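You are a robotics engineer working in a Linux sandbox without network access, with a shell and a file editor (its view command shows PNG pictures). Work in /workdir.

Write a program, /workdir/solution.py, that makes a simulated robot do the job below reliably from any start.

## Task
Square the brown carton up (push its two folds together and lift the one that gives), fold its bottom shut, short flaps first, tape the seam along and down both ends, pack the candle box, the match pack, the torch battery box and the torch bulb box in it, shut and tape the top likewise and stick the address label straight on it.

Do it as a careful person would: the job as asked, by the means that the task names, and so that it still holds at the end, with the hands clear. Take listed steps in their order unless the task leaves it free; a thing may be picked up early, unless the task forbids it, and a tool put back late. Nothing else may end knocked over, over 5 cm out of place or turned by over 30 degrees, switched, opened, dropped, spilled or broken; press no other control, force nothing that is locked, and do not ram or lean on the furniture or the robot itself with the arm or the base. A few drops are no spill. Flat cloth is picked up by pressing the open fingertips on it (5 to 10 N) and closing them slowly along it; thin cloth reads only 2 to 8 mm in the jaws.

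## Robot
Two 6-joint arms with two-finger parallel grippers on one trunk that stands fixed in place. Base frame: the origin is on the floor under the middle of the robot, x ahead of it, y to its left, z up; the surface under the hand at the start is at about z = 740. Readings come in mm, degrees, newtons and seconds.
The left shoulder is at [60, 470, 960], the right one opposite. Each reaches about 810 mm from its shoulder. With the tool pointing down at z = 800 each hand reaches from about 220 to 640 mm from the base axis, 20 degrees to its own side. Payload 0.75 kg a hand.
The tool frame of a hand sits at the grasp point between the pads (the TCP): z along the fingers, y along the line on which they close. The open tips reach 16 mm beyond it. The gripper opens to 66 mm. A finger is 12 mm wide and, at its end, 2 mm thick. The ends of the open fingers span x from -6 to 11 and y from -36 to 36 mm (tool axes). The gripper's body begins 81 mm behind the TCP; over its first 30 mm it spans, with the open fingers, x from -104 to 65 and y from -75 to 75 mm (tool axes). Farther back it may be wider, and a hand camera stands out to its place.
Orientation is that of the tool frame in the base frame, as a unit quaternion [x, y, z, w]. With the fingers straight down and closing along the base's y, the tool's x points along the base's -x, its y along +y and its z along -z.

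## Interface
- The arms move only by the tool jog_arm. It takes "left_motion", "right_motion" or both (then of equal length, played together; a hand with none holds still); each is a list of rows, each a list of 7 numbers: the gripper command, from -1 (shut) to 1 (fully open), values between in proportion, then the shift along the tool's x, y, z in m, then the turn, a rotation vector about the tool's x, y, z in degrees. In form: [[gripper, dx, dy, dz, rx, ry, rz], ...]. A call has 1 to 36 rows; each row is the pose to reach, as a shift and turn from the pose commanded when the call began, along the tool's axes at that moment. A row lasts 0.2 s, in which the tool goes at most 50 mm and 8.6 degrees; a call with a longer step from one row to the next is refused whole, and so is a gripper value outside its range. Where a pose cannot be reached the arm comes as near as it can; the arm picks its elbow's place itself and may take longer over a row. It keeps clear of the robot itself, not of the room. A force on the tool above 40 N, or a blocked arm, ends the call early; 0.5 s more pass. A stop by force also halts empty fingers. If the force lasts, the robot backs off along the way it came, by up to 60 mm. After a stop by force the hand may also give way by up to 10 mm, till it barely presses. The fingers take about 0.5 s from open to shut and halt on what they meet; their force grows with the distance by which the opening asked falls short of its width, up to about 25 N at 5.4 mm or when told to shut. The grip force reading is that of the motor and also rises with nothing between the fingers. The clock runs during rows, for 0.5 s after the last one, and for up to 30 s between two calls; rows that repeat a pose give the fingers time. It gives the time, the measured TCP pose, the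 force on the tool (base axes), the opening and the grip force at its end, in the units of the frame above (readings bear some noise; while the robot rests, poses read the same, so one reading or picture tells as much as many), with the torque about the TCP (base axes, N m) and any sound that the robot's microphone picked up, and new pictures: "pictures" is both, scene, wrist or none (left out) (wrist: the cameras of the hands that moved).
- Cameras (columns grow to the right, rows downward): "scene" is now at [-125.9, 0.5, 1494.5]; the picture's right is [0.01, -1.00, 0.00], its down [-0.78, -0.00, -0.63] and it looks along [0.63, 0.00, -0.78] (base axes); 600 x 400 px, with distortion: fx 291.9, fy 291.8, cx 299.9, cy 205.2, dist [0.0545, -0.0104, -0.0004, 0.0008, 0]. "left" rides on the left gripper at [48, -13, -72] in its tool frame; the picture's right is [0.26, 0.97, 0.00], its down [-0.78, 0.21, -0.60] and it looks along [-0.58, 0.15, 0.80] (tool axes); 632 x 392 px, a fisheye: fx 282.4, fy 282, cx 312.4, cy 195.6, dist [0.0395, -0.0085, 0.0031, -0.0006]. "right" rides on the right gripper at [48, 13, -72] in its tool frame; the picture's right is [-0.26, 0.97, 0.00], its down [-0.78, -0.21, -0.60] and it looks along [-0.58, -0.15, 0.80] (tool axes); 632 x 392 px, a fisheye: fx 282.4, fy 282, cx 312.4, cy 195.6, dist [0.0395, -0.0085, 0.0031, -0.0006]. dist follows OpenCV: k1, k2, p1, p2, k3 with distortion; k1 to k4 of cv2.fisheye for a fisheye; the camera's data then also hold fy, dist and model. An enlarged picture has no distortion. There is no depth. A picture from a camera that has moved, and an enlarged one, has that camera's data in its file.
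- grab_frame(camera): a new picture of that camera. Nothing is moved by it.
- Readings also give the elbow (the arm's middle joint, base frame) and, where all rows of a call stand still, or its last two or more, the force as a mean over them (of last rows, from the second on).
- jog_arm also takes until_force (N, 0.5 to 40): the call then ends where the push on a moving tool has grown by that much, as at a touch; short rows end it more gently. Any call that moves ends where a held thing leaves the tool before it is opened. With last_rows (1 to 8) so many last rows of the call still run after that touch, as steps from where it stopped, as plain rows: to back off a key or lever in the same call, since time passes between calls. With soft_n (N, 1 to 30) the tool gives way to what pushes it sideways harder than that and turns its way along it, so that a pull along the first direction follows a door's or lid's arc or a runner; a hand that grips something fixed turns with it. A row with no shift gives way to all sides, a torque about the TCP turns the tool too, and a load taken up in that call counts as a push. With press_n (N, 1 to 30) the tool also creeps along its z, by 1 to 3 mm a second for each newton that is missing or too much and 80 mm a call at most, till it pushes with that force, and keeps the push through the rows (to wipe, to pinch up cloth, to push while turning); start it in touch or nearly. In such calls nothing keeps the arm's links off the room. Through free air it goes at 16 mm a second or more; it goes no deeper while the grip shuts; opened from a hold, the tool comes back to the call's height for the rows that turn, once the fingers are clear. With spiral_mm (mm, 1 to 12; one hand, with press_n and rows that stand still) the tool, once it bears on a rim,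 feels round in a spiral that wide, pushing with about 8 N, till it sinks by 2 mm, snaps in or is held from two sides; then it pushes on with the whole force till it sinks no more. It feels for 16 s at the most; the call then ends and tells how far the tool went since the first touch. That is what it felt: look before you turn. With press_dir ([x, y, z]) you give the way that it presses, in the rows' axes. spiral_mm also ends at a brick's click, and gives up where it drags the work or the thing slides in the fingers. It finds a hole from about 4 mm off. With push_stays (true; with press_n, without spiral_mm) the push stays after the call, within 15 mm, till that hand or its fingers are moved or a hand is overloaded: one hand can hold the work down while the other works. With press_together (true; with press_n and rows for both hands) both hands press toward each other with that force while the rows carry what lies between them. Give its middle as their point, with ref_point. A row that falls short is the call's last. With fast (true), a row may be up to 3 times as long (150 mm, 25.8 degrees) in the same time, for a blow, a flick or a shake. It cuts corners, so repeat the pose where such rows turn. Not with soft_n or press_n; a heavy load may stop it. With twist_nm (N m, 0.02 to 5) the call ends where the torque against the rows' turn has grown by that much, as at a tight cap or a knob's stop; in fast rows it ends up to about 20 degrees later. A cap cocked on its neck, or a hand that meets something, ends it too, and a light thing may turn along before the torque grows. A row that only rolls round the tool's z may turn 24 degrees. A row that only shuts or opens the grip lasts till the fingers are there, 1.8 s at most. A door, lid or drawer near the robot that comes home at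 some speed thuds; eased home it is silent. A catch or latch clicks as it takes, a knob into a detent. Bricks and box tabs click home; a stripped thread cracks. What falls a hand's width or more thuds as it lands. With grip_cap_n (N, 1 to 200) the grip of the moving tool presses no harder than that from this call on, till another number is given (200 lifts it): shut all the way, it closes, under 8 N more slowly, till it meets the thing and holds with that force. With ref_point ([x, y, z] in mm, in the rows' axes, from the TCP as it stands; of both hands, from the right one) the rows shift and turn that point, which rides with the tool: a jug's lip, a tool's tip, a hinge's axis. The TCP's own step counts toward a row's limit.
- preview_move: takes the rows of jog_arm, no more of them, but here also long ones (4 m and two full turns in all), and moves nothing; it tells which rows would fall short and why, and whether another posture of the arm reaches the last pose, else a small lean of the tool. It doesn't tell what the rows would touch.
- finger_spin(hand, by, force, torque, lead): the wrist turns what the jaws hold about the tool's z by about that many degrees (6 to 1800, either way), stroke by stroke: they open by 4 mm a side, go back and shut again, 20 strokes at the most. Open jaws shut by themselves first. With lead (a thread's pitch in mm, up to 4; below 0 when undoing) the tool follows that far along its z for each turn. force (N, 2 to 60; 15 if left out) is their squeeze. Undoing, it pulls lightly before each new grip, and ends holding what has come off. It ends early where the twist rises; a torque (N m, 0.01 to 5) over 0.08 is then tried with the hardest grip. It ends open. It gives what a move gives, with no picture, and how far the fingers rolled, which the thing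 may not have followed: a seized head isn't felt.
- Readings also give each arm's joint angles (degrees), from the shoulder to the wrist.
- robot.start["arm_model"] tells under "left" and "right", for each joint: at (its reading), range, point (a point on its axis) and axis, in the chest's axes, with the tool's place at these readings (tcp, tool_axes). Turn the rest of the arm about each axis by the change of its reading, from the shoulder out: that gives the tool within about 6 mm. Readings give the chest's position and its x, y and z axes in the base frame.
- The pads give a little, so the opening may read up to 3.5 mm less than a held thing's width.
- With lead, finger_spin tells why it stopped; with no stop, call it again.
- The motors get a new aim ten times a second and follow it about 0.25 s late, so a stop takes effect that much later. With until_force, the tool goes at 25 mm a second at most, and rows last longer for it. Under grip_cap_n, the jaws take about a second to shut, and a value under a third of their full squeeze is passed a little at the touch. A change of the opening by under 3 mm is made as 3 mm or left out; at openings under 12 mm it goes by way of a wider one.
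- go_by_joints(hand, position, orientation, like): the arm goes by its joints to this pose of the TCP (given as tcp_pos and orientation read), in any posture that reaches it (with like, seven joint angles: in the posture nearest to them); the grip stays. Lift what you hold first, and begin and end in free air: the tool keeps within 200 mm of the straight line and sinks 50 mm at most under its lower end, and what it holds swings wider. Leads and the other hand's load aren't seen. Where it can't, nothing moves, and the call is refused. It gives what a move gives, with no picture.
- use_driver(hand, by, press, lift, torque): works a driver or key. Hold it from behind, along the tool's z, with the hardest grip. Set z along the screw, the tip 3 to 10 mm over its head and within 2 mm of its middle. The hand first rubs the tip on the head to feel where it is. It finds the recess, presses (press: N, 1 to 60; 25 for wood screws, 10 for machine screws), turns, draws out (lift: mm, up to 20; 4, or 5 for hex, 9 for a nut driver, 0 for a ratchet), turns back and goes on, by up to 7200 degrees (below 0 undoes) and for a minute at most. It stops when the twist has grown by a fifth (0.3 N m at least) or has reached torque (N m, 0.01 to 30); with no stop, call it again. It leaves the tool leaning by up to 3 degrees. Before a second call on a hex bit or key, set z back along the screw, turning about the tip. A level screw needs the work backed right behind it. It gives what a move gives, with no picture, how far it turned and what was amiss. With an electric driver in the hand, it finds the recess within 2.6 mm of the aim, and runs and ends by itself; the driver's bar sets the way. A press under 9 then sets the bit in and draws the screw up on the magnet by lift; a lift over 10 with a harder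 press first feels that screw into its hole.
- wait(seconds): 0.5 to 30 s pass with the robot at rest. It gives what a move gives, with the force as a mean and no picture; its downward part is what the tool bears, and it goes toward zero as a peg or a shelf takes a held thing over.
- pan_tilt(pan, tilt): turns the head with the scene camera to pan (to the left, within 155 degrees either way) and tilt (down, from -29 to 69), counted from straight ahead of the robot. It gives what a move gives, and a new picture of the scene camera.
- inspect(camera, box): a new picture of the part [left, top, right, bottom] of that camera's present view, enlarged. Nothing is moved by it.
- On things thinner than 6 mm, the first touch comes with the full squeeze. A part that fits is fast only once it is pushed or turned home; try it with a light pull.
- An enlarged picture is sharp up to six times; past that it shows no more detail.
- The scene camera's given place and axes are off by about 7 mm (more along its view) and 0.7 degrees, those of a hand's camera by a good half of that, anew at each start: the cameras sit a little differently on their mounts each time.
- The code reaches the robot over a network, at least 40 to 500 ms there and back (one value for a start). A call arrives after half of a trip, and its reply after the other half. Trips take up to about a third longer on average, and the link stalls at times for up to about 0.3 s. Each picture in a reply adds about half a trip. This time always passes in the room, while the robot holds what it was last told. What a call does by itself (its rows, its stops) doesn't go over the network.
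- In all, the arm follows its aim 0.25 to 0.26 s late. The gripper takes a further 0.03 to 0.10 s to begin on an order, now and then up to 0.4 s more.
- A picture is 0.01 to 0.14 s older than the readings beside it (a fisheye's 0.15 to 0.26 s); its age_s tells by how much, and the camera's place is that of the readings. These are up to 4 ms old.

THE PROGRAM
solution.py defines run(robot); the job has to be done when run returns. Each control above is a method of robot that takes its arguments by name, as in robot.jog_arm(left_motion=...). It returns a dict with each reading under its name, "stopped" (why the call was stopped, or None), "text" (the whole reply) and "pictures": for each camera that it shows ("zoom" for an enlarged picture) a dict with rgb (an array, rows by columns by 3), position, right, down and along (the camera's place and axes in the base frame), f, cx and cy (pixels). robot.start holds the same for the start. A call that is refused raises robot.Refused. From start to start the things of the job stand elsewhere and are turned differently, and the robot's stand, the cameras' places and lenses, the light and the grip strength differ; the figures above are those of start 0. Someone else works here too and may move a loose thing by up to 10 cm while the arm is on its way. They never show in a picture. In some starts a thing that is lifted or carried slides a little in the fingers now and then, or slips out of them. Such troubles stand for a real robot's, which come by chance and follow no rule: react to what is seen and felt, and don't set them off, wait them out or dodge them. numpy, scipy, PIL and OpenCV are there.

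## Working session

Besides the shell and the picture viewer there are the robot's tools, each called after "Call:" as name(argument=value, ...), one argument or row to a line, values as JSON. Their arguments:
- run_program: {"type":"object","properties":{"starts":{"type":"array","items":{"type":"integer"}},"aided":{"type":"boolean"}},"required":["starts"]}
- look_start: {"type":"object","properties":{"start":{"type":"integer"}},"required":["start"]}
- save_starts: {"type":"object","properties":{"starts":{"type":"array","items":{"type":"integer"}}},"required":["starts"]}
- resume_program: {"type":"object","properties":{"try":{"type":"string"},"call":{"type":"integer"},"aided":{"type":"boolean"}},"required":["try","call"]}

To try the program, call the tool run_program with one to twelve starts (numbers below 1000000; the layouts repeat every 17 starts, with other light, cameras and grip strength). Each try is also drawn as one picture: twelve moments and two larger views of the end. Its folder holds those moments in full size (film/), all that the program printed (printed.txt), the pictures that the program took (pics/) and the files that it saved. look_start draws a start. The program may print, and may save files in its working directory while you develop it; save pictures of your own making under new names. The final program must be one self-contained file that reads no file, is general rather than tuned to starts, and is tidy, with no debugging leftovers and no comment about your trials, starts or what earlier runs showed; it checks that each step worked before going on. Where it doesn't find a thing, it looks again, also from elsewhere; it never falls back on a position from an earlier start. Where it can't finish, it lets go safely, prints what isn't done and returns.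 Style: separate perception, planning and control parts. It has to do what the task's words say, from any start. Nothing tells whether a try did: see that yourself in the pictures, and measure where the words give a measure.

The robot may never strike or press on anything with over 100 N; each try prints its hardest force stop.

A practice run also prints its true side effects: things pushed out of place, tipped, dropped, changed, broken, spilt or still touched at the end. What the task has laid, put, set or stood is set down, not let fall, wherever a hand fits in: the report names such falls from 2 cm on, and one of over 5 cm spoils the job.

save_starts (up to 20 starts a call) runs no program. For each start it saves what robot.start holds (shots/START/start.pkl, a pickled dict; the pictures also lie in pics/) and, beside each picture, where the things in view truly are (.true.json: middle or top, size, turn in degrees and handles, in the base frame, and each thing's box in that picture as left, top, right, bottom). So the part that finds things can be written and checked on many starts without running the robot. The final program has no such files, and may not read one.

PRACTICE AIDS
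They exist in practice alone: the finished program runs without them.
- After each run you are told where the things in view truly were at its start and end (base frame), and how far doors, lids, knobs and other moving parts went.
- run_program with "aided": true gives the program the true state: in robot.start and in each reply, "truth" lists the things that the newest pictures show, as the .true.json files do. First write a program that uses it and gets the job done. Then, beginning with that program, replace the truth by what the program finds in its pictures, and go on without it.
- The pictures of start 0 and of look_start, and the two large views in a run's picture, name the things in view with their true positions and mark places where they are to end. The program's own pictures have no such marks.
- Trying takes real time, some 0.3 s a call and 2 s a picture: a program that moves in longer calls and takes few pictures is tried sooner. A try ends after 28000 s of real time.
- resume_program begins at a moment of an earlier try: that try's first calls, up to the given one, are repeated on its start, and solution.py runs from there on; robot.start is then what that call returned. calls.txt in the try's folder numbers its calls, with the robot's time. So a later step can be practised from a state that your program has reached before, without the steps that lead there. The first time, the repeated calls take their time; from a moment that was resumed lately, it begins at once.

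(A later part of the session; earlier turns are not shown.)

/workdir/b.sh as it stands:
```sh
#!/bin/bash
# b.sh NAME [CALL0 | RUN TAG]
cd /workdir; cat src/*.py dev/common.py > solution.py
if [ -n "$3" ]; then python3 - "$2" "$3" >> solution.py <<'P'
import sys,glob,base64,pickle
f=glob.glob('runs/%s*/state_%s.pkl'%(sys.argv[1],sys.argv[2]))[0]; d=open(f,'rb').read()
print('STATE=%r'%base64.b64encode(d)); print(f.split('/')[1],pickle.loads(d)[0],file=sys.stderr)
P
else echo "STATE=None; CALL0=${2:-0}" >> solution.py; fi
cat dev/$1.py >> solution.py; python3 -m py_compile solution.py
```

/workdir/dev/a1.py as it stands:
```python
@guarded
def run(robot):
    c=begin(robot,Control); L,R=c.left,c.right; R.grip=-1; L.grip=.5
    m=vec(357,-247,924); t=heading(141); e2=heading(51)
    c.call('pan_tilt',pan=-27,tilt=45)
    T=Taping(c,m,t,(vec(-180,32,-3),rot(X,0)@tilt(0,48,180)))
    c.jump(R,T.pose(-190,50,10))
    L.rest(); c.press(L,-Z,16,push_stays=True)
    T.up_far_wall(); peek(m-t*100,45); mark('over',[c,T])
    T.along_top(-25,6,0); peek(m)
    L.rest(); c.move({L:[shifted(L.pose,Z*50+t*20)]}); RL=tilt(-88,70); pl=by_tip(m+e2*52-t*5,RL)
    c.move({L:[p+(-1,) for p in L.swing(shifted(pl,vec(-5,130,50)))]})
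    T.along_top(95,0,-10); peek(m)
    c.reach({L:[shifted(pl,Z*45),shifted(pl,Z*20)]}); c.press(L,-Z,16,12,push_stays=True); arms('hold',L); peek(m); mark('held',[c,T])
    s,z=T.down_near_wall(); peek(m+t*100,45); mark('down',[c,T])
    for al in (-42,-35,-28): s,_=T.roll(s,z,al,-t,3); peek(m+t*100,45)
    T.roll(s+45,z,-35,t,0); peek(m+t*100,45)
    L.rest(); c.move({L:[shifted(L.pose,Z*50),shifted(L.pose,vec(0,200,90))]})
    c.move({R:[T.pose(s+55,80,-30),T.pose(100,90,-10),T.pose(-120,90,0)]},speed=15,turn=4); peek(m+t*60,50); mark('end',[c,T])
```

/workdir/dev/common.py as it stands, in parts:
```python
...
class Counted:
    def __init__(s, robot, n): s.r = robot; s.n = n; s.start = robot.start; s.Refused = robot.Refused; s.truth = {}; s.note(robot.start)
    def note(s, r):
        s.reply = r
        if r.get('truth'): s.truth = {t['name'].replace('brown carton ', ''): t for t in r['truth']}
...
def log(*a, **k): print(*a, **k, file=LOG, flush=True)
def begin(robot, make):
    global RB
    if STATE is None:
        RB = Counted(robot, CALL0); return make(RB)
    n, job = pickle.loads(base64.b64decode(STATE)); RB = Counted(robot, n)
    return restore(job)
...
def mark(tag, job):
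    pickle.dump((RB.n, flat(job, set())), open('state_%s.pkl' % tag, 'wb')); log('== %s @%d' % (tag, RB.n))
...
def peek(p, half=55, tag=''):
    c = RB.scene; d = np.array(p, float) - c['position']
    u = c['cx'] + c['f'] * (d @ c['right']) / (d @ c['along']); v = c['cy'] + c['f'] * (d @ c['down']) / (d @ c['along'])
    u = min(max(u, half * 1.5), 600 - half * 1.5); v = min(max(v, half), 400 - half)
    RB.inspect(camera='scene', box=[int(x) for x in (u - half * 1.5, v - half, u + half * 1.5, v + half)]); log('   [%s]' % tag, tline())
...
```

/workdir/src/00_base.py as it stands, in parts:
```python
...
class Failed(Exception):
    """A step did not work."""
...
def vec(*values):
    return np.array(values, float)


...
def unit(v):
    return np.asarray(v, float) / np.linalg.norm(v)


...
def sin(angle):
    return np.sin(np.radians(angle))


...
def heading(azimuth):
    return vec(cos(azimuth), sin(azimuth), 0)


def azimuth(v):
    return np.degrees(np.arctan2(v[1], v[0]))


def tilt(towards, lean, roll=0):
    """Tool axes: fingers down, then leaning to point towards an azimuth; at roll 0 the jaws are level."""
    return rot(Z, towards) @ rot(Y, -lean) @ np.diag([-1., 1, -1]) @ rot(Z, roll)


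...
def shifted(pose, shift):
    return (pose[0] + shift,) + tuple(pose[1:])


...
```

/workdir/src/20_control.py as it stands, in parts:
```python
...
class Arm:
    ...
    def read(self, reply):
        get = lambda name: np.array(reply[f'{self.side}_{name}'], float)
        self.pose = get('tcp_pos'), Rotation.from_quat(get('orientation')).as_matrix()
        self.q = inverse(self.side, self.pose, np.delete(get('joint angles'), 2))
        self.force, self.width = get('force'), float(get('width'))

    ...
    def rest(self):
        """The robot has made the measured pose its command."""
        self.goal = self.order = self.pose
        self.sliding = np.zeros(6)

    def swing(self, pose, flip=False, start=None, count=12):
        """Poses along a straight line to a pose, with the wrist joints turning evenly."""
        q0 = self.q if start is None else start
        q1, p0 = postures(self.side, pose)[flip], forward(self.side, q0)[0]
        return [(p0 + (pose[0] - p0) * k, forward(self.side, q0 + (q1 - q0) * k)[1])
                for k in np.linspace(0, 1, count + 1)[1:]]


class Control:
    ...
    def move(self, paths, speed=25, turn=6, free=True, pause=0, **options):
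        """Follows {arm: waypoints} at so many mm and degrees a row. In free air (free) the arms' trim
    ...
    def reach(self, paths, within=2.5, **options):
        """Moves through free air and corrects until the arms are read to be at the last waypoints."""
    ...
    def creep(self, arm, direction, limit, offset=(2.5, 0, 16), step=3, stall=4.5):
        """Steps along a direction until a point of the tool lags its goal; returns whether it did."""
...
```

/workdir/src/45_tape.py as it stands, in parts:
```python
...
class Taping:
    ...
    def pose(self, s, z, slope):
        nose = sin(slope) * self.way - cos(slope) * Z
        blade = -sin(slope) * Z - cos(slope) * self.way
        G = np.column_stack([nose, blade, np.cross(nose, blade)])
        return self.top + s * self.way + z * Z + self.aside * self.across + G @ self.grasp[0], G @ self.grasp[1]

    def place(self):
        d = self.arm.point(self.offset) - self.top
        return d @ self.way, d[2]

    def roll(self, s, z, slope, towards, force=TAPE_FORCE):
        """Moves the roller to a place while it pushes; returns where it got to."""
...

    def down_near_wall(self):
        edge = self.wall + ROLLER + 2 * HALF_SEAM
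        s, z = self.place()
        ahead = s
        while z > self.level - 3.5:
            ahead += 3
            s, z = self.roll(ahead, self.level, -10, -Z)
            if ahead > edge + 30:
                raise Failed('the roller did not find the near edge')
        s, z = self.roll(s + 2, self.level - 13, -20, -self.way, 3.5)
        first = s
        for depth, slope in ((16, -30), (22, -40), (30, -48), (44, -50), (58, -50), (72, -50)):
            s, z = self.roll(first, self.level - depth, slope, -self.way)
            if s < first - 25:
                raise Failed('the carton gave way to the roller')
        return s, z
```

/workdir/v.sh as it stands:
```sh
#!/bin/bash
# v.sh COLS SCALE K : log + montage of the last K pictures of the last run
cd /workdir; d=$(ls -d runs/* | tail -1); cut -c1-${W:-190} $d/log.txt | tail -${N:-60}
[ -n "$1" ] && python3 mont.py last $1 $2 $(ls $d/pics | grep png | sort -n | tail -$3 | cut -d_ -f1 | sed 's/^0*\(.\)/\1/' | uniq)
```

```bash
cd /workdir; N=70 W=130 ./v.sh 3 0.6 9
```

```text
   roll -130 -62 40 -> -123.9 -56.3 y 1.7 (-10,1,-4) w 22.4
   roll -130 -58 40 -> -123.1 -50.3 y 1.9 (1,-2,-10) w 22.4
   roll -130 -44 40 -> -121.4 -40.2 y 0.9 (9,-3,-10) w 22.5
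   roll -130 -30 40 -> -119.8 -24.9 y 0.0 (6,-4,-10) w 22.8
   roll -130 -16 40 -> -119.8 -10.9 y 0.7 (6,-2,-10) w 22.8
   roll -130 -7 40 -> -119.6 0.3 y 1.0 (4,-2,-9) w 22.8
   roll -130 -4 40 -> -119.0 2.7 y 2.2 (9,-4,-9) w 22.8
   roll -130 -1 40 -> -118.3 5.5 y 1.5 (7,-2,-10) w 22.8
   roll -130 2 40 -> -118.6 6.7 y 0.9 (6,-2,-10) w 22.8
   roll -130 5 40 -> -118.4 9.7 y 0.4 (10,-2,-9) w 22.8
   roll -130 8 40 -> -118.5 14.8 y 0.7 (6,-2,-9) w 22.8
   roll -130 11 40 -> -114.4 21.3 y 0.7 (5,-2,-9) w 22.8
   roll -130 14 40 -> -111.4 25.3 y 2.5 (4,-1,-9) w 22.8
   roll -106 22 40 -> -109.4 16.8 y -10.4 (18,-5,-1) w 22.0
   roll -104 17 30 -> -106.5 12.4 y -8.8 (15,-3,3) w 21.8
   roll -104 12 18 -> -105.7 9.8 y -6.4 (12,-2,6) w 22.1
   roll -104 10 6 -> -106.3 9.2 y -3.0 (10,0,5) w 22.2
   [] bbf=90; bw=87; carton (306,-310,871) y-39 t90; fbf=90; ftf=0; lbf=90; ltf=0; lw=92; gun (484,-354,1068) y144 t90; rbf=90
== over @284
   roll -90 9 5 -> -95.1 9.7 y -2.5 (9,-1,9) w 22.2
   roll -74 10 4 -> -78.3 9.7 y -0.5 (9,-1,8) w 22.2
   roll -58 10 2 -> -62.6 9.7 y 0.4 (9,0,7) w 22.2
   roll -41 10 1 -> -44.7 9.8 y 1.4 (9,0,7) w 22.2
   roll -25 10 0 -> -27.5 10.0 y 1.2 (8,1,7) w 22.2
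   [] bbf=90; btf=0; bw=87; carton (306,-310,871) y-39 t90; fbf=90; lbf=90; ltf=0; lw=92; gun (414,-294,1075) y137 t90; rbf=90
   roll -10 10 -1 -> -9.7 10.2 y -0.1 (7,2,8) w 22.2
   roll 8 10 -3 -> 8.2 10.0 y 2.4 (7,2,7) w 22.2
   roll 25 10 -4 -> 26.6 10.0 y 0.2 (6,3,7) w 22.2
   roll 43 10 -6 -> 46.4 9.8 y -0.2 (6,2,8) w 22.2
   roll 60 10 -7 -> 65.3 9.7 y 1.3 (6,4,8) w 22.2
   roll 78 10 -9 -> 86.0 9.3 y 0.1 (5,3,5) w 22.2
   roll 95 9 -10 -> 100.5 8.9 y -0.6 (0,-5,4) w 22.2
   [] bbf=90; btf=0; bw=87; carton (306,-310,871) y-39 t90; fbf=90; lbf=90; ltf=0; lw=92; gun (300,-205,1082) y-40 t90; rbf=90
#305 hold l p(391,-197,945) e(0,0,0) F(6,-9,14) w0.0
   [] bbf=90; btf=0; bw=87; carton (306,-310,871) y-39 t90; fbf=90; lbf=90; lw=92; gun (300,-204,1082) y-41 t90; rbf=90; rw=92
== held @306
   roll 104 9 -10 -> 111.7 8.4 y -0.7 (0,-6,1) w 22.1
   roll 107 9 -10 -> 114.1 8.5 y 0.3 (0,-6,0) w 22.1
   roll 110 9 -10 -> 124.0 5.9 y -1.3 (-1,-2,-3) w 22.1
   roll 113 9 -10 -> 127.4 2.3 y -4.1 (-1,-2,-3) w 22.1
   roll 129 -4 -20 -> 107.0 7.3 y 12.6 (0,-4,2) w 22.2
   roll 107 -7 -30 -> 74.7 6.7 y 5.2 (2,2,4) w 22.1
Traceback (most recent call last):
  File "solution.py", line 469, in run
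    try: f(robot)
         ~^^^^^^^
  File "solution.py", line 488, in run
    s,z=T.down_near_wall(); peek(m+t*100,45); mark('down',[c,T])
        ~~~~~~~~~~~~~~~~^^
  File "solution.py", line 403, in down_near_wall
    raise Failed('the carton gave way to the roller')
<run_path>.Failed: the carton gave way to the roller

runs/057_start7 (1080, 477) 6
```

View /workdir/m.png

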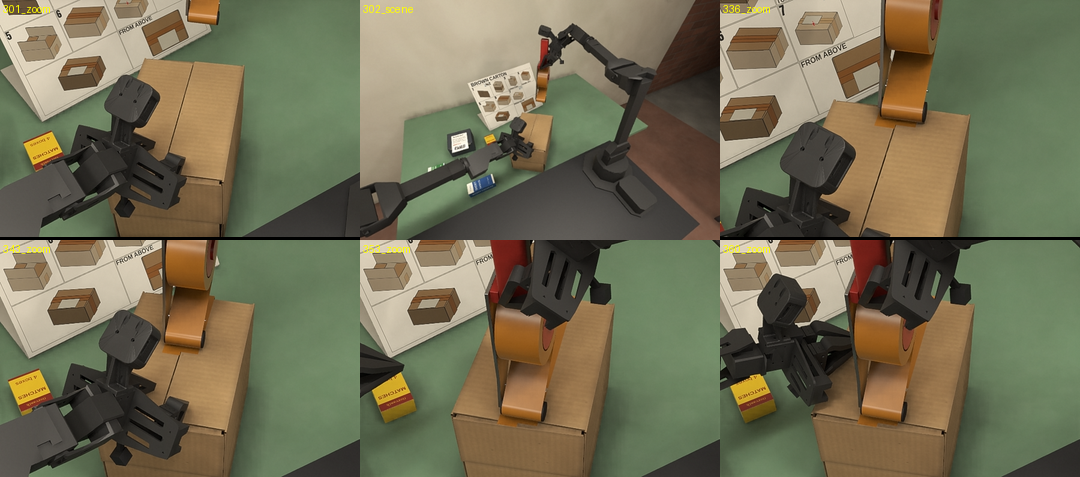

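```bash
cd /workdir; python3 - <<'P'
s=open('src/45_tape.py').read()
i=s.index("        s, z = self.roll(s + 2, self.level - 13")
s=s[:i]+"""        s += 2
        for depth, slope in ((17, -15), (20, -35), (24, -52)):
            self.roll(s, self.level - depth, slope, -Z, 0)
        if not self.control.creep(self.arm, -self.way, 30, self.offset):
            raise Failed('the roller did not meet the near wall')
        wall = self.place()[0]
        for depth in (24, 28, 44, 60, 76):
            s, z = self.roll(wall, self.level - depth, -52, -self.way)
            if s < wall - 20:
                raise Failed('the carton gave way to the roller')
        return wall, z
"""
open('src/45_tape.py','w').write(s)
s=open('dev/a1.py').read()
i=s.index("    s,z=T.down_near_wall()")
s2="""@guarded
def run(robot):
    c,T=begin(robot,Control); L,R=c.left,c.right; m=T.top; t=T.way
"""+s[i:]
s2=s2.replace("s,_=T.roll(s,z,al,-t,3)","T.roll(s,z,al,-t,4)")
open('dev/a2.py','w').write(s2)
P
./b.sh a2 057 held
```

```text
057_start7 306
```

Call:
resume_program(
  try="057_start7",
  call=306,
  aided=true,
)

```text
start 7: the program ran to its end; ended at 604 s after 16 calls; force stops 0; side effects: gp carton back bottom is still touched; gp gun is still touched; picture: runs/058_start7/film.png
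truly, at the start (base frame, mm): brown carton middle [330.0, -265.0, 742.0], turned -90.0 degrees; candle box middle [289.0, 45.0, 758.0], turned -2.0 degrees; brown carton inside top [285.0, -265.0, 823.0], turned -90.0 degrees; match pack middle [525.0, -58.0, 755.0], turned 92.0 degrees; torch battery box middle [397.0, 58.0, 755.0], turned -83.0 degrees; torch bulb box middle [463.0, 220.0, 757.0], turned -5.0 degrees; address label middle [541.0, 89.0, 815.0], turned -95.0 degrees; brown carton left wall middle [330.0, -230.0, 748.0], turned to 2.0 degrees (shut 90.0, open 0.0); brown carton left top flap middle [417.0, -231.0, 748.0], turned to 0.0 degrees (shut 90.0, open 0.0); brown carton left bottom flap middle [243.0, -230.0, 748.0], turned to 0.0 degrees (shut 90.0, open 0.0); brown carton front top flap middle [421.0, -266.0, 742.0], turned to 0.0 degrees (shut 90.0, open 0.0); brown carton front bottom flap middle [238.0, -265.0, 742.0], turned to 0.0 degrees (shut 90.0, open 0.0); label feeder middle [566.0, 87.0, 777.0], turned -95.0 degrees; brown carton back wall middle [328.0, -425.0, 751.0], turned to 178.0 degrees (shut 90.0, open 0.0); brown carton back top flap middle [420.0, -426.0, 751.0], turned to 0.0 degrees (shut 90.0, open 0.0); brown carton back bottom flap middle [237.0, -425.0, 751.0], turned to 0.0 degrees (shut 90.0, open 0.0)
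truly, at the end (base frame, mm): brown carton middle [306.0, -310.0, 871.0], turned -39.0 degrees; candle box middle [287.0, 50.0, 758.0], turned -1.0 degrees; brown carton inside top [357.0, -247.0, 916.0], turned -39.0 degrees; match pack middle [525.0, -58.0, 755.0], turned 92.0 degrees; torch battery box middle [397.0, 58.0, 755.0], turned -83.0 degrees; torch bulb box middle [463.0, 220.0, 757.0], turned -5.0 degrees; address label middle [541.0, 89.0, 815.0], turned -95.0 degrees; brown carton back bottom flap middle [378.0, -211.0, 922.0], turned to 90.3 degrees (shut 90.0, open 0.0); red tape gun middle [203.0, -116.0, 985.0], turned -39.0 degrees; brown carton back wall middle [404.0, -179.0, 871.0], turned to 87.8 degrees (shut 90.0, open 0.0); brown carton left bottom flap middle [297.0, -196.0, 918.0], turned to 90.0 degrees (shut 90.0, open 0.0); brown carton front bottom flap middle [332.0, -279.0, 922.0], turned to 90.2 degrees (shut 90.0, open 0.0); brown carton left wall middle [264.0, -171.0, 871.0], turned to 92.2 degrees (shut 90.0, open 0.0); brown carton right wall middle [446.0, -318.0, 871.0], turned to 92.2 degrees (shut 90.0, open 0.0); brown carton back top flap middle [404.0, -179.0, 780.0], turned to -0.0 degrees (shut 90.0, open 0.0); brown carton left top flap middle [265.0, -171.0, 784.0], turned to 0.7 degrees (shut 90.0, open 0.0)
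truly, parts that move: brown carton left wall turns from 90 (shut) to 0 (open) degrees: 2 at the start, 2 to 92.3 on the way, 92.2 at the end; brown carton left top flap turns from 90 (shut) to 0 (open) degrees: 0 at the start, 0 to 0.7 on the way, 0.7 at the end; brown carton left bottom flap turns from 90 (shut) to 0 (open) degrees: 0 at the start, 0 to 90 on the way, 90 at the end; brown carton front top flap turns from 90 (shut) to 0 (open) degrees: 0 at the start, 0 to 1.9 on the way, 0.3 at the end; brown carton front bottom flap turns from 90 (shut) to 0 (open) degrees: 0 at the start, 0 to 90.3 on the way, 90.2 at the end; brown carton back wall turns from 90 (shut) to 0 (open) degrees: 178 at the start, 87.7 to 178 on the way, 87.8 at the end; brown carton back top flap turns from 90 (shut) to 0 (open) degrees: 0 at the start, 0 to 0.1 on the way, -0 at the end; brown carton back bottom flap turns from 90 (shut) to 0 (open) degrees: 0 at the start, 0 to 90.3 on the way, 90.3 at the end
```

```bash
cd /workdir; N=70 W=130 ./v.sh 3 0.6 6
```

```text
   roll 104 9 -10 -> 112.1 8.5 y -0.9 (-1,-6,1) w 22.1
   roll 107 9 -10 -> 114.1 8.4 y 0.3 (-2,-5,1) w 22.1
   roll 110 9 -10 -> 124.7 5.5 y -1.9 (-1,-1,-3) w 22.1
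   roll 113 9 -10 -> 126.9 2.6 y -3.3 (-1,-2,-2) w 22.1
   roll 129 -8 -15 -> 138.1 -12.0 y 1.3 (1,0,-1) w 22.1
   roll 129 -11 -35 -> 136.8 -19.7 y -1.6 (0,-8,-7) w 22.1
   roll 129 -15 -52 -> 134.5 -25.8 y 0.4 (2,-9,-5) w 22.1
   roll 129 -15 -52 -> 120.1 -18.6 y 1.3 (0,-8,-6) w 23.1
   roll 129 -19 -52 -> 120.0 -20.8 y 0.5 (-3,3,0) w 23.0
   roll 129 -35 -52 -> 120.0 -36.6 y -0.3 (-3,2,0) w 23.0
   roll 129 -51 -52 -> 119.7 -53.3 y -0.5 (-3,1,0) w 23.0
   roll 129 -67 -52 -> 119.0 -69.1 y -0.2 (-2,3,0) w 23.0
Traceback (most recent call last):
  File "solution.py", line 472, in run
    try: f(robot)
         ~^^^^^^^
  File "solution.py", line 480, in run
    s,z=T.down_near_wall(); peek(m+t*100,45); mark('down',[c,T])
                            ~~~~^^^^^^^^^^^^
  File "solution.py", line 464, in peek
    c = RB.scene; d = np.array(p, float) - c['position']
                                           ~^^^^^^^^^^^^
TypeError: 'function' object is not subscriptable

runs/058_start7 (360, 237) 1
```

View /workdir/m.png

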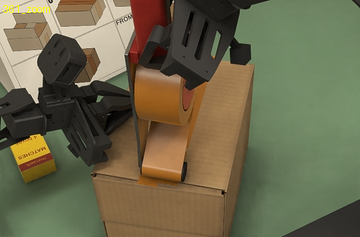

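```bash
cd /workdir; python3 - <<'P'
s=open('dev/common.py').read()
s=s.replace("s.truth = {}; s.note(robot.start)","s.truth = {}; s.scene = None; s.note(robot.start)")
s=s.replace("    c = RB.scene; d =","    if RB.scene is None: RB.scene = RB.grab_frame(camera='scene')['pictures']['scene']\n    c = RB.scene; d =")
open('dev/common.py','w').write(s)
P
./b.sh a2 057 held
```

```text
057_start7 306
```

Call:
resume_program(
  try="057_start7",
  call=306,
  aided=true,
)

```text
start 7: the program ran to its end; ended at 632 s after 30 calls; force stops 0; side effects: gp gun is still touched; picture: runs/059_start7/film.png
truly, at the start (base frame, mm): brown carton middle [330.0, -265.0, 742.0], turned -90.0 degrees; candle box middle [289.0, 45.0, 758.0], turned -2.0 degrees; brown carton inside top [285.0, -265.0, 823.0], turned -90.0 degrees; match pack middle [525.0, -58.0, 755.0], turned 92.0 degrees; torch battery box middle [397.0, 58.0, 755.0], turned -83.0 degrees; torch bulb box middle [463.0, 220.0, 757.0], turned -5.0 degrees; address label middle [541.0, 89.0, 815.0], turned -95.0 degrees; brown carton left wall middle [330.0, -230.0, 748.0], turned to 2.0 degrees (shut 90.0, open 0.0); brown carton left top flap middle [417.0, -231.0, 748.0], turned to 0.0 degrees (shut 90.0, open 0.0); brown carton left bottom flap middle [243.0, -230.0, 748.0], turned to 0.0 degrees (shut 90.0, open 0.0); brown carton front top flap middle [421.0, -266.0, 742.0], turned to 0.0 degrees (shut 90.0, open 0.0); brown carton front bottom flap middle [238.0, -265.0, 742.0], turned to 0.0 degrees (shut 90.0, open 0.0); label feeder middle [566.0, 87.0, 777.0], turned -95.0 degrees; brown carton back wall middle [328.0, -425.0, 751.0], turned to 178.0 degrees (shut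 90.0, open 0.0); brown carton back top flap middle [420.0, -426.0, 751.0], turned to 0.0 degrees (shut 90.0, open 0.0); brown carton back bottom flap middle [237.0, -425.0, 751.0], turned to 0.0 degrees (shut 90.0, open 0.0)
truly, at the end (base frame, mm): brown carton middle [306.0, -310.0, 871.0], turned -39.0 degrees; candle box middle [287.0, 50.0, 758.0], turned -1.0 degrees; brown carton inside top [357.0, -247.0, 916.0], turned -39.0 degrees; match pack middle [525.0, -58.0, 755.0], turned 92.0 degrees; torch battery box middle [397.0, 58.0, 755.0], turned -83.0 degrees; torch bulb box middle [463.0, 220.0, 757.0], turned -5.0 degrees; address label middle [541.0, 89.0, 815.0], turned -95.0 degrees; red tape gun middle [485.0, -347.0, 1150.0], turned 132.0 degrees; brown carton back bottom flap middle [378.0, -211.0, 922.0], turned to 90.3 degrees (shut 90.0, open 0.0); brown carton back wall middle [404.0, -179.0, 871.0], turned to 87.8 degrees (shut 90.0, open 0.0); brown carton left bottom flap middle [297.0, -196.0, 918.0], turned to 90.0 degrees (shut 90.0, open 0.0); brown carton left wall middle [264.0, -171.0, 871.0], turned to 92.2 degrees (shut 90.0, open 0.0); brown carton right bottom flap middle [413.0, -294.0, 918.0], turned to 90.0 degrees (shut 90.0, open 0.0); brown carton front bottom flap middle [332.0, -279.0, 922.0], turned to 90.2 degrees (shut 90.0, open 0.0); brown carton back top flap middle [404.0, -179.0, 780.0], turned to -0.0 degrees (shut 90.0, open 0.0); brown carton right wall middle [446.0, -318.0, 871.0], turned to 92.2 degrees (shut 90.0, open 0.0)
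truly, parts that move: brown carton left wall turns from 90 (shut) to 0 (open) degrees: 2 at the start, 2 to 92.2 on the way, 92.2 at the end; brown carton left top flap turns from 90 (shut) to 0 (open) degrees: 0 at the start, 0 to 0.7 on the way, 0.7 at the end; brown carton left bottom flap turns from 90 (shut) to 0 (open) degrees: 0 at the start, 0 to 90 on the way, 90 at the end; brown carton front top flap turns from 90 (shut) to 0 (open) degrees: 0 at the start, 0 to 0 on the way, 0 at the end; brown carton front bottom flap turns from 90 (shut) to 0 (open) degrees: 0 at the start, 0 to 90.3 on the way, 90.2 at the end; brown carton back wall turns from 90 (shut) to 0 (open) degrees: 178 at the start, 87.8 to 178 on the way, 87.8 at the end; brown carton back top flap turns from 90 (shut) to 0 (open) degrees: 0 at the start, -0.1 to 0.2 on the way, -0 at the end; brown carton back bottom flap turns from 90 (shut) to 0 (open) degrees: 0 at the start, 0 to 90.3 on the way, 90.3 at the end
```

```bash
cd /workdir; N=12 W=130 ./v.sh 3 0.6 6
```

```text
   [] bbf=90; bw=87; carton (306,-310,871) y-39 t90; fbf=90; lbf=90; lw=92; gun (203,-116,984) y-39 t91; rbf=90; rw=92
== down @324
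   roll 129 -69 -42 -> 126.8 -69.6 y 3.5 (-4,12,-4) w 23.0
   [] bbf=90; bw=87; carton (306,-310,871) y-39 t90; fbf=90; lbf=90; lw=92; gun (216,-125,997) y-37 t91; rbf=90; rw=92
   roll 129 -69 -35 -> 132.7 -66.2 y 4.6 (-6,13,-2) w 23.0
   [] bbf=90; bw=87; carton (306,-310,871) y-39 t90; fbf=90; lbf=90; lw=92; gun (224,-134,1006) y-35 t92; rbf=90; rw=92
   roll 129 -69 -28 -> 141.7 -63.1 y 7.1 (-9,13,4) w 22.9
   [] bbf=90; btf=0; bw=87; carton (306,-310,871) y-39 t90; fbf=90; lbf=90; lw=92; gun (233,-143,1013) y-31 t93; rbf=90; rw=92
   roll 174 -69 -35 -> 179.1 -75.2 y -9.1 (3,-8,-6) w 22.9
   [] bbf=90; btf=0; bw=87; carton (306,-310,871) y-39 t90; fbf=90; lbf=90; lw=92; gun (186,-115,998) y-39 t90; rbf=90; rw=92
   [] bbf=90; bw=87; carton (306,-310,871) y-39 t90; fbf=90; lbf=90; lw=92; gun (485,-347,1150) y132 t91; rbf=90; rw=92
== end @336
runs/059_start7 (1080, 474) 6
```

View /workdir/m.png

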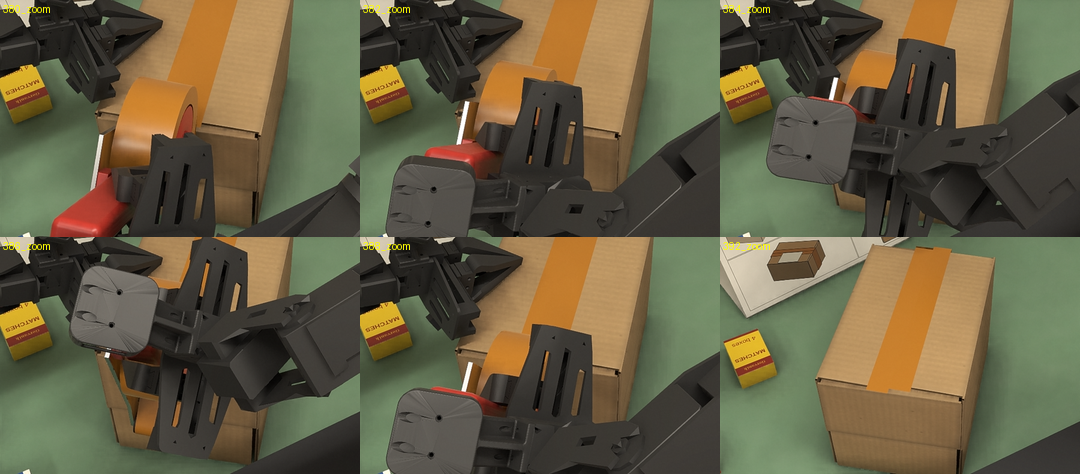

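```bash
cd /workdir; ls runs/059_start7 runs/059_start7/film; python3 - <<'P'
from PIL import Image
import glob
f=sorted(glob.glob('runs/059_start7/film/*'))
for x in f[-3:]: print(x, Image.open(x).size)
a=Image.open('runs/059_start7/pics/392_zoom.png'); print(a.size)
im=Image.open('runs/059_start7/film.png'); print(im.size)
P
grep -i -E "sound|cut|snip" runs/059_start7/log.txt runs/059_start7/calls.txt | head
```

```text
runs/059_start7:
calls.txt
film
film.png
log.txt
pics
printed.txt
solution.py
state_down.pkl
state_end.pkl

runs/059_start7/film:
00_574s.png
01_574s.png
02_574s.png
03_604s.png
04_604s.png
05_604s.png
06_604s.png
07_604s.png
08_604s.png
09_632s.png
10_632s.png
11_632s.png
runs/059_start7/film/09_632s.png (640, 400)
runs/059_start7/film/10_632s.png (640, 400)
runs/059_start7/film/11_632s.png (640, 400)
(600, 396)
(1280, 1000)
```

```bash
cd /workdir; python3 - <<'P'
from PIL import Image
im=Image.open('runs/059_start7/film.png').convert('RGB')
b=im.crop((0,600,1280,1000))
a=Image.open('runs/059_start7/pics/392_zoom.png').convert('RGB').crop((150,200,450,330)).resize((600,260),Image.LANCZOS)
c=Image.open('runs/059_start7/pics/392_zoom.png').convert('RGB').crop((250,0,470,70)).resize((660,210),Image.LANCZOS)
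o=Image.new('RGB',(1280,660)); o.paste(b,(0,0)); o.paste(a,(0,400)); o.paste(c,(610,400)); o.save('m.png')
P
```

```text
(no output)
```

View /workdir/m.png

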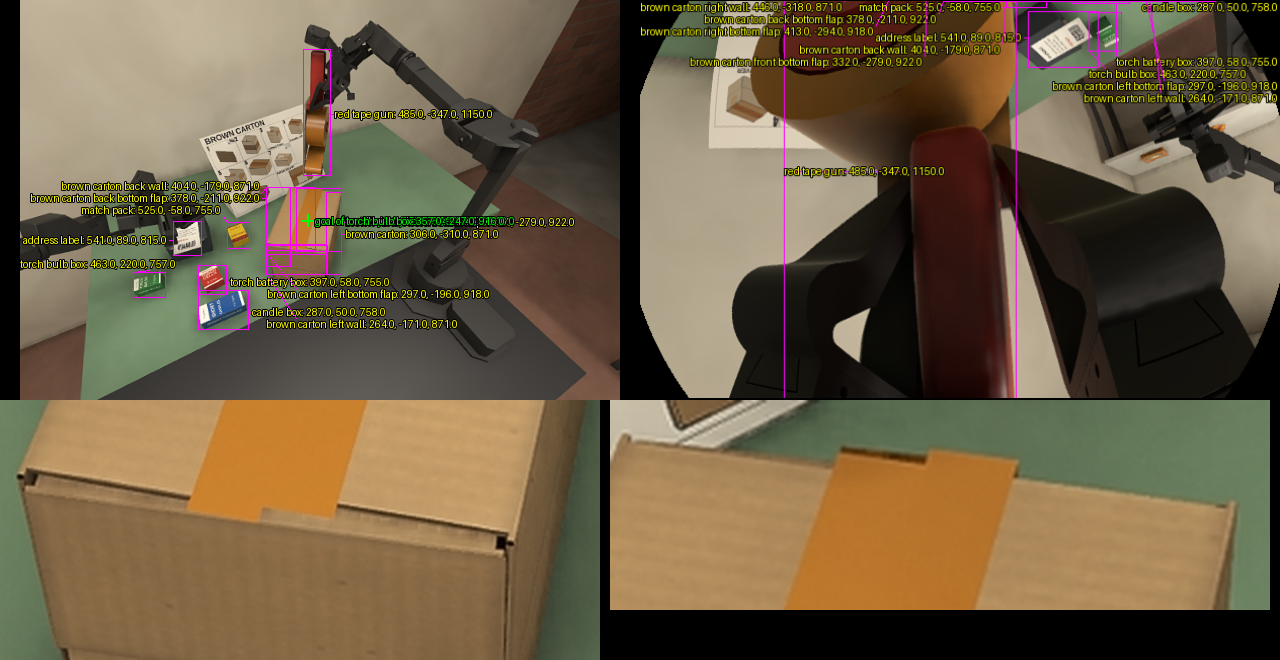

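```bash
cd /workdir
python3 - <<'P'
s=open('src/45_tape.py').read()
i=s.index("    def down_near_wall")
s=s[:i]+"""    def down_near_wall(self, slope=-58):
        ahead, z = self.place()
        for lean in (-25, -40, -50, slope):
            s, z = self.roll(ahead, z, lean, -Z)
        s, z = self.roll(ahead, z, slope, -Z)
        for k in range(14):
            ahead += 4
            s, z = self.roll(ahead, z if k == 0 else level, slope, -Z)
            level = z if k == 0 else level
            if z < level - 5:
                break
        log('corner')
        self.roll(s, z - 4, slope, unit(-Z - self.way), 4)
        s, z = self.place()
        wall = s + 4
        for depth in (20, 28, 44, 60, 76):
            s, z = self.roll(wall, self.level - depth, slope, -self.way)
        return wall, z
"""
open('src/45_tape.py','w').write(s)
s=open('dev/a2.py').read()
s=s.replace("s,z=T.down_near_wall(); peek(m+t*100,45);","s,z=T.down_near_wall(); RB.grab_frame(camera='left');")
s=s.replace("; peek(m+t*100,45)\n","\n")
open('dev/a2.py','w').write(s)
P
./b.sh a2 057 held
```

```text
057_start7 306
```

Call:
resume_program(
  try="057_start7",
  call=306,
  aided=true,
)

```text
start 7: the program ran to its end; ended at 644 s after 32 calls; force stops 0; side effects: gp gun is still touched; picture: runs/060_start7/film.png
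truly, at the start (base frame, mm): brown carton middle [330.0, -265.0, 742.0], turned -90.0 degrees; candle box middle [289.0, 45.0, 758.0], turned -2.0 degrees; brown carton inside top [285.0, -265.0, 823.0], turned -90.0 degrees; match pack middle [525.0, -58.0, 755.0], turned 92.0 degrees; torch battery box middle [397.0, 58.0, 755.0], turned -83.0 degrees; torch bulb box middle [463.0, 220.0, 757.0], turned -5.0 degrees; address label middle [541.0, 89.0, 815.0], turned -95.0 degrees; brown carton left wall middle [330.0, -230.0, 748.0], turned to 2.0 degrees (shut 90.0, open 0.0); brown carton left top flap middle [417.0, -231.0, 748.0], turned to 0.0 degrees (shut 90.0, open 0.0); brown carton left bottom flap middle [243.0, -230.0, 748.0], turned to 0.0 degrees (shut 90.0, open 0.0); brown carton front top flap middle [421.0, -266.0, 742.0], turned to 0.0 degrees (shut 90.0, open 0.0); brown carton front bottom flap middle [238.0, -265.0, 742.0], turned to 0.0 degrees (shut 90.0, open 0.0); label feeder middle [566.0, 87.0, 777.0], turned -95.0 degrees; brown carton back wall middle [328.0, -425.0, 751.0], turned to 178.0 degrees (shut 90.0, open 0.0); brown carton back top flap middle [420.0, -426.0, 751.0], turned to 0.0 degrees (shut 90.0, open 0.0); brown carton back bottom flap middle [237.0, -425.0, 751.0], turned to 0.0 degrees (shut 90.0, open 0.0)
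truly, at the end (base frame, mm): brown carton middle [307.0, -309.0, 871.0], turned -39.0 degrees; candle box middle [287.0, 50.0, 758.0], turned -1.0 degrees; brown carton inside top [358.0, -246.0, 916.0], turned -39.0 degrees; match pack middle [525.0, -58.0, 755.0], turned 92.0 degrees; torch battery box middle [397.0, 58.0, 755.0], turned -83.0 degrees; torch bulb box middle [463.0, 220.0, 757.0], turned -5.0 degrees; address label middle [541.0, 89.0, 815.0], turned -95.0 degrees; red tape gun middle [481.0, -350.0, 1146.0], turned 151.0 degrees; brown carton back bottom flap middle [379.0, -210.0, 922.0], turned to 90.3 degrees (shut 90.0, open 0.0); brown carton back wall middle [405.0, -179.0, 871.0], turned to 87.8 degrees (shut 90.0, open 0.0); brown carton left bottom flap middle [297.0, -195.0, 918.0], turned to 90.0 degrees (shut 90.0, open 0.0); brown carton left wall middle [265.0, -170.0, 871.0], turned to 92.2 degrees (shut 90.0, open 0.0); brown carton right bottom flap middle [414.0, -293.0, 918.0], turned to 90.0 degrees (shut 90.0, open 0.0); brown carton front bottom flap middle [332.0, -278.0, 922.0], turned to 90.2 degrees (shut 90.0, open 0.0); brown carton back top flap middle [404.0, -179.0, 780.0], turned to 0.7 degrees (shut 90.0, open 0.0); label feeder middle [566.0, 87.0, 777.0], turned -95.0 degrees
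truly, parts that move: brown carton left wall turns from 90 (shut) to 0 (open) degrees: 2 at the start, 2 to 92.2 on the way, 92.2 at the end; brown carton left top flap turns from 90 (shut) to 0 (open) degrees: 0 at the start, 0 to 0.7 on the way, 0.7 at the end; brown carton left bottom flap turns from 90 (shut) to 0 (open) degrees: 0 at the start, 0 to 90.2 on the way, 90 at the end; brown carton front top flap turns from 90 (shut) to 0 (open) degrees: 0 at the start, 0 to 0 on the way, 0 at the end; brown carton front bottom flap turns from 90 (shut) to 0 (open) degrees: 0 at the start, 0 to 90.3 on the way, 90.2 at the end; brown carton back wall turns from 90 (shut) to 0 (open) degrees: 178 at the start, 87.8 to 178 on the way, 87.8 at the end; brown carton back top flap turns from 90 (shut) to 0 (open) degrees: 0 at the start, -0.3 to 0.7 on the way, 0.7 at the end; brown carton back bottom flap turns from 90 (shut) to 0 (open) degrees: 0 at the start, 0 to 90.3 on the way, 90.3 at the end
```

```bash
cd /workdir; N=40 W=130 ./v.sh 3 0.7 3
```

```text
   roll 101 9 -25 -> 115.6 5.3 y -2.8 (0,-4,5) w 21.8
   roll 101 5 -40 -> 116.3 -7.1 y -9.3 (0,-5,3) w 22.8
   roll 101 -7 -50 -> 108.1 -14.7 y -3.3 (1,-4,8) w 23.7
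   roll 101 -15 -58 -> 103.2 -25.5 y -4.9 (1,-6,7) w 25.6
   roll 101 -25 -58 -> 103.2 -34.6 y -4.5 (-1,3,10) w 27.4
   roll 105 -35 -58 -> 102.8 -39.4 y -2.7 (0,-7,8) w 28.2
   roll 109 -39 -58 -> 103.2 -41.5 y -0.8 (3,-10,10) w 28.5
   roll 113 -39 -58 -> 103.8 -41.6 y -0.0 (3,-9,10) w 28.5
   roll 117 -39 -58 -> 108.4 -41.7 y 0.1 (4,-8,9) w 28.5
   roll 121 -39 -58 -> 113.1 -41.6 y -0.9 (3,-7,9) w 28.5
   roll 125 -39 -58 -> 116.6 -41.5 y -1.4 (5,-8,8) w 28.5
   roll 129 -39 -58 -> 120.6 -41.6 y -0.3 (5,-10,9) w 28.5
   roll 133 -39 -58 -> 123.9 -41.6 y 0.3 (4,-9,9) w 28.5
   roll 137 -39 -58 -> 128.0 -41.6 y 0.4 (5,-9,10) w 28.5
   roll 141 -39 -58 -> 132.9 -41.4 y 0.5 (4,-9,9) w 28.5
   roll 145 -39 -58 -> 154.2 -48.7 y -2.8 (1,-4,5) w 28.2
corner
   roll 154 -53 -58 -> 151.1 -71.0 y 1.9 (3,-9,-4) w 23.9
   roll 155 -11 -58 -> 138.7 -12.6 y 12.6 (1,2,-10) w 23.9
   roll 155 -19 -58 -> 137.1 -18.3 y 6.8 (-3,11,-6) w 23.9
   roll 155 -35 -58 -> 137.8 -36.1 y 2.1 (0,0,0) w 23.9
   roll 155 -51 -58 -> 137.8 -51.6 y 0.4 (-1,1,0) w 23.9
   roll 155 -67 -58 -> 138.4 -68.2 y 0.7 (0,1,0) w 23.9
== down @329
   roll 155 -68 -42 -> 141.7 -68.0 y 4.3 (-2,12,-5) w 23.9
   roll 155 -68 -35 -> 138.6 -68.4 y 3.0 (-2,11,-4) w 23.5
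   roll 155 -68 -28 -> 146.6 -65.2 y 6.6 (-4,11,-1) w 23.5
   roll 200 -68 -35 -> 206.3 -73.9 y -7.0 (2,-8,-6) w 23.4
   [] bbf=90; btf=0; bw=87; carton (307,-309,871) y-39 t90; fbf=90; lbf=90; lw=92; gun (481,-350,1146) y151 t89; rbf=90
== end @338
runs/060_start7 (1326, 280) 3
```

View /workdir/m.png

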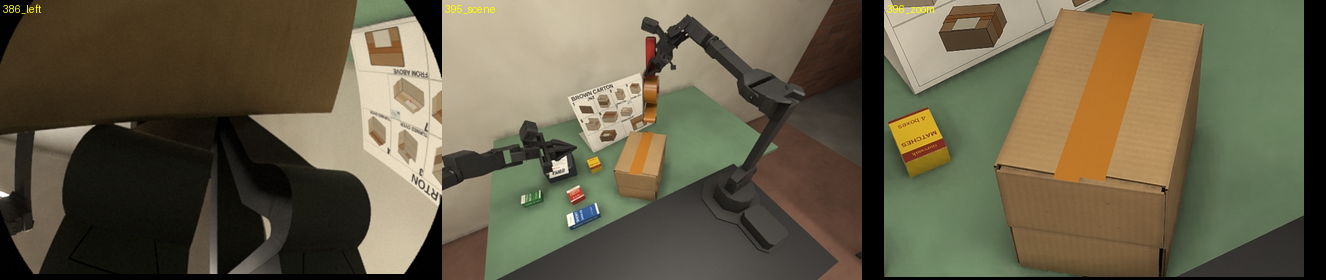

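```bash
cd /workdir; cat > dev/a3.py <<'E'
@guarded
def run(robot):
    c,T=begin(robot,Control); L,R=c.left,c.right; m=T.top; t=T.way
    for s,z in ((160,-65),(165,-20),(165,30),(150,60),(100,70)):
        c.move({R:[T.pose(s,z,-58)]},speed=8); 
        if z>0: peek(m+t*100,35)
    c.move({R:[T.pose(20,70,-40)]},speed=8); peek(m+t*100,35)
E
./b.sh a3 059 down
```

```text
059_start7 324
```

Call:
resume_program(
  try="059_start7",
  call=324,
  aided=true,
)

```text
start 7: the program ran to its end; ended at 624 s after 11 calls; force stops 0; side effects: gp carton back bottom is still touched; gp gun is still touched; picture: runs/061_start7/film.png
truly, at the start (base frame, mm): brown carton middle [330.0, -265.0, 742.0], turned -90.0 degrees; candle box middle [289.0, 45.0, 758.0], turned -2.0 degrees; brown carton inside top [285.0, -265.0, 823.0], turned -90.0 degrees; match pack middle [525.0, -58.0, 755.0], turned 92.0 degrees; torch battery box middle [397.0, 58.0, 755.0], turned -83.0 degrees; torch bulb box middle [463.0, 220.0, 757.0], turned -5.0 degrees; address label middle [541.0, 89.0, 815.0], turned -95.0 degrees; brown carton left wall middle [330.0, -230.0, 748.0], turned to 2.0 degrees (shut 90.0, open 0.0); brown carton left top flap middle [417.0, -231.0, 748.0], turned to 0.0 degrees (shut 90.0, open 0.0); brown carton left bottom flap middle [243.0, -230.0, 748.0], turned to 0.0 degrees (shut 90.0, open 0.0); brown carton front top flap middle [421.0, -266.0, 742.0], turned to 0.0 degrees (shut 90.0, open 0.0); brown carton front bottom flap middle [238.0, -265.0, 742.0], turned to 0.0 degrees (shut 90.0, open 0.0); label feeder middle [566.0, 87.0, 777.0], turned -95.0 degrees; brown carton back wall middle [328.0, -425.0, 751.0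], turned to 178.0 degrees (shut 90.0, open 0.0); brown carton back top flap middle [420.0, -426.0, 751.0], turned to 0.0 degrees (shut 90.0, open 0.0); brown carton back bottom flap middle [237.0, -425.0, 751.0], turned to 0.0 degrees (shut 90.0, open 0.0)
truly, at the end (base frame, mm): brown carton middle [306.0, -310.0, 871.0], turned -39.0 degrees; candle box middle [287.0, 50.0, 758.0], turned -1.0 degrees; brown carton inside top [357.0, -247.0, 916.0], turned -39.0 degrees; match pack middle [525.0, -58.0, 755.0], turned 92.0 degrees; torch battery box middle [397.0, 58.0, 755.0], turned -83.0 degrees; torch bulb box middle [463.0, 220.0, 757.0], turned -5.0 degrees; address label middle [541.0, 89.0, 815.0], turned -95.0 degrees; brown carton back bottom flap middle [378.0, -211.0, 922.0], turned to 90.3 degrees (shut 90.0, open 0.0); red tape gun middle [305.0, -199.0, 1134.0], turned -38.0 degrees; brown carton back wall middle [404.0, -179.0, 871.0], turned to 87.8 degrees (shut 90.0, open 0.0); brown carton left bottom flap middle [297.0, -196.0, 918.0], turned to 90.0 degrees (shut 90.0, open 0.0); brown carton right bottom flap middle [413.0, -294.0, 918.0], turned to 90.0 degrees (shut 90.0, open 0.0); brown carton front bottom flap middle [332.0, -279.0, 922.0], turned to 90.2 degrees (shut 90.0, open 0.0); brown carton left wall middle [264.0, -171.0, 871.0], turned to 92.2 degrees (shut 90.0, open 0.0); brown carton right wall middle [446.0, -318.0, 871.0], turned to 92.2 degrees (shut 90.0, open 0.0); brown carton back top flap middle [404.0, -179.0, 780.0], turned to -0.1 degrees (shut 90.0, open 0.0)
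truly, parts that move: brown carton left wall turns from 90 (shut) to 0 (open) degrees: 2 at the start, 2 to 92.2 on the way, 92.2 at the end; brown carton left top flap turns from 90 (shut) to 0 (open) degrees: 0 at the start, 0 to 0 on the way, 0 at the end; brown carton left bottom flap turns from 90 (shut) to 0 (open) degrees: 0 at the start, 0 to 90 on the way, 90 at the end; brown carton front top flap turns from 90 (shut) to 0 (open) degrees: 0 at the start, 0 to 0 on the way, 0 at the end; brown carton front bottom flap turns from 90 (shut) to 0 (open) degrees: 0 at the start, 0 to 90.3 on the way, 90.2 at the end; brown carton back wall turns from 90 (shut) to 0 (open) degrees: 178 at the start, 87.8 to 178 on the way, 87.8 at the end; brown carton back top flap turns from 90 (shut) to 0 (open) degrees: 0 at the start, -0.1 to 0.1 on the way, -0.1 at the end; brown carton back bottom flap turns from 90 (shut) to 0 (open) degrees: 0 at the start, 0 to 90.3 on the way, 90.3 at the end
```

```bash
cd /workdir; N=4 W=130 ./v.sh 4 0.55 4
```

```text
   [] bbf=90; bw=87; carton (306,-310,871) y-39 t90; fbf=90; lbf=90; lw=92; gun (158,-80,1072) y-38 t91; rbf=90; rw=92
   [] bbf=90; bw=87; carton (306,-310,871) y-39 t90; fbf=90; lbf=90; lw=92; gun (171,-91,1103) y-38 t92; rbf=90; rw=92
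   [] bbf=90; bw=87; carton (306,-310,871) y-39 t90; fbf=90; lbf=90; lw=92; gun (211,-120,1114) y-37 t92; rbf=90; rw=92
   [] bbf=90; btf=0; bw=87; carton (306,-310,871) y-39 t90; fbf=90; lbf=90; lw=92; gun (305,-199,1134) y-38 t90; rbf=90; rw=92
runs/061_start7 (1320, 217) 4
```

View /workdir/m.png

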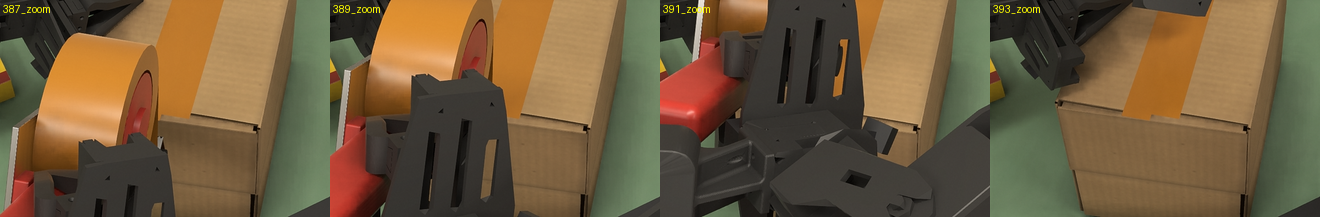

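```bash
cd /workdir; cat >> dev/common.py <<'E'
def side_look(c, target, at, az):
    d = unit(target - at); lean = 90 + np.degrees(np.arcsin(d[2])) - 17
    R = tilt(azimuth(d) + az, lean); return at - R @ vec(48, -13, -72), R
def wpeek(side, p, half=50):
    a = getattr(CTL, side); R = a.pose[1]; sg = 1 if side == 'left' else -1
    o = a.pose[0] + R @ vec(48, -13 * sg, -72); r = R @ vec(.26 * sg, .97, 0); dn = R @ vec(-.78, .21 * sg, -.6); al = R @ vec(-.58, .15 * sg, .8)
    d = unit(p - o); th = np.arccos(d @ al); k = 282 * th / np.sin(th); u = 312 + k * (d @ r); v = 196 + k * (d @ dn)
    u = min(max(u, half * 1.5), 632 - half * 1.5); v = min(max(v, half), 392 - half)
    RB.inspect(camera=side, box=[int(x) for x in (u - half * 1.5, v - half, u + half * 1.5, v + half)])
E
cat > dev/a3.py <<'E'
@guarded
def run(robot):
    global CTL
    c,T=begin(robot,Control); L,R=c.left,c.right; m=T.top; t=T.way; CTL=c; e2=heading(51)
    k=m+t*119
    L.rest(); c.move({L:[shifted(L.pose,Z*50),shifted(L.pose,vec(0,150,70))]})
    P=side_look(c,k+Z*15,k+e2*230-t*20+Z*25,0)
    c.reach({L:L.swing(P)}); RB.grab_frame(camera='left'); wpeek('left',k+Z*10,45); mark('view',[c,T])
    for s in (104,110): T.roll(s,9,-10,-Z); 
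    wpeek('left',k+Z*10,45)
    for s,z,a in ((127,3,-10),(129,-8,-15),(129,-11,-35),(129,-15,-52),(129,-40,-52),(129,-40,-65)):
        T.roll(s,z,a,-Z,0); wpeek('left',k+Z*10,45)
E
./b.sh a3 057 held
```

```text
057_start7 306
```

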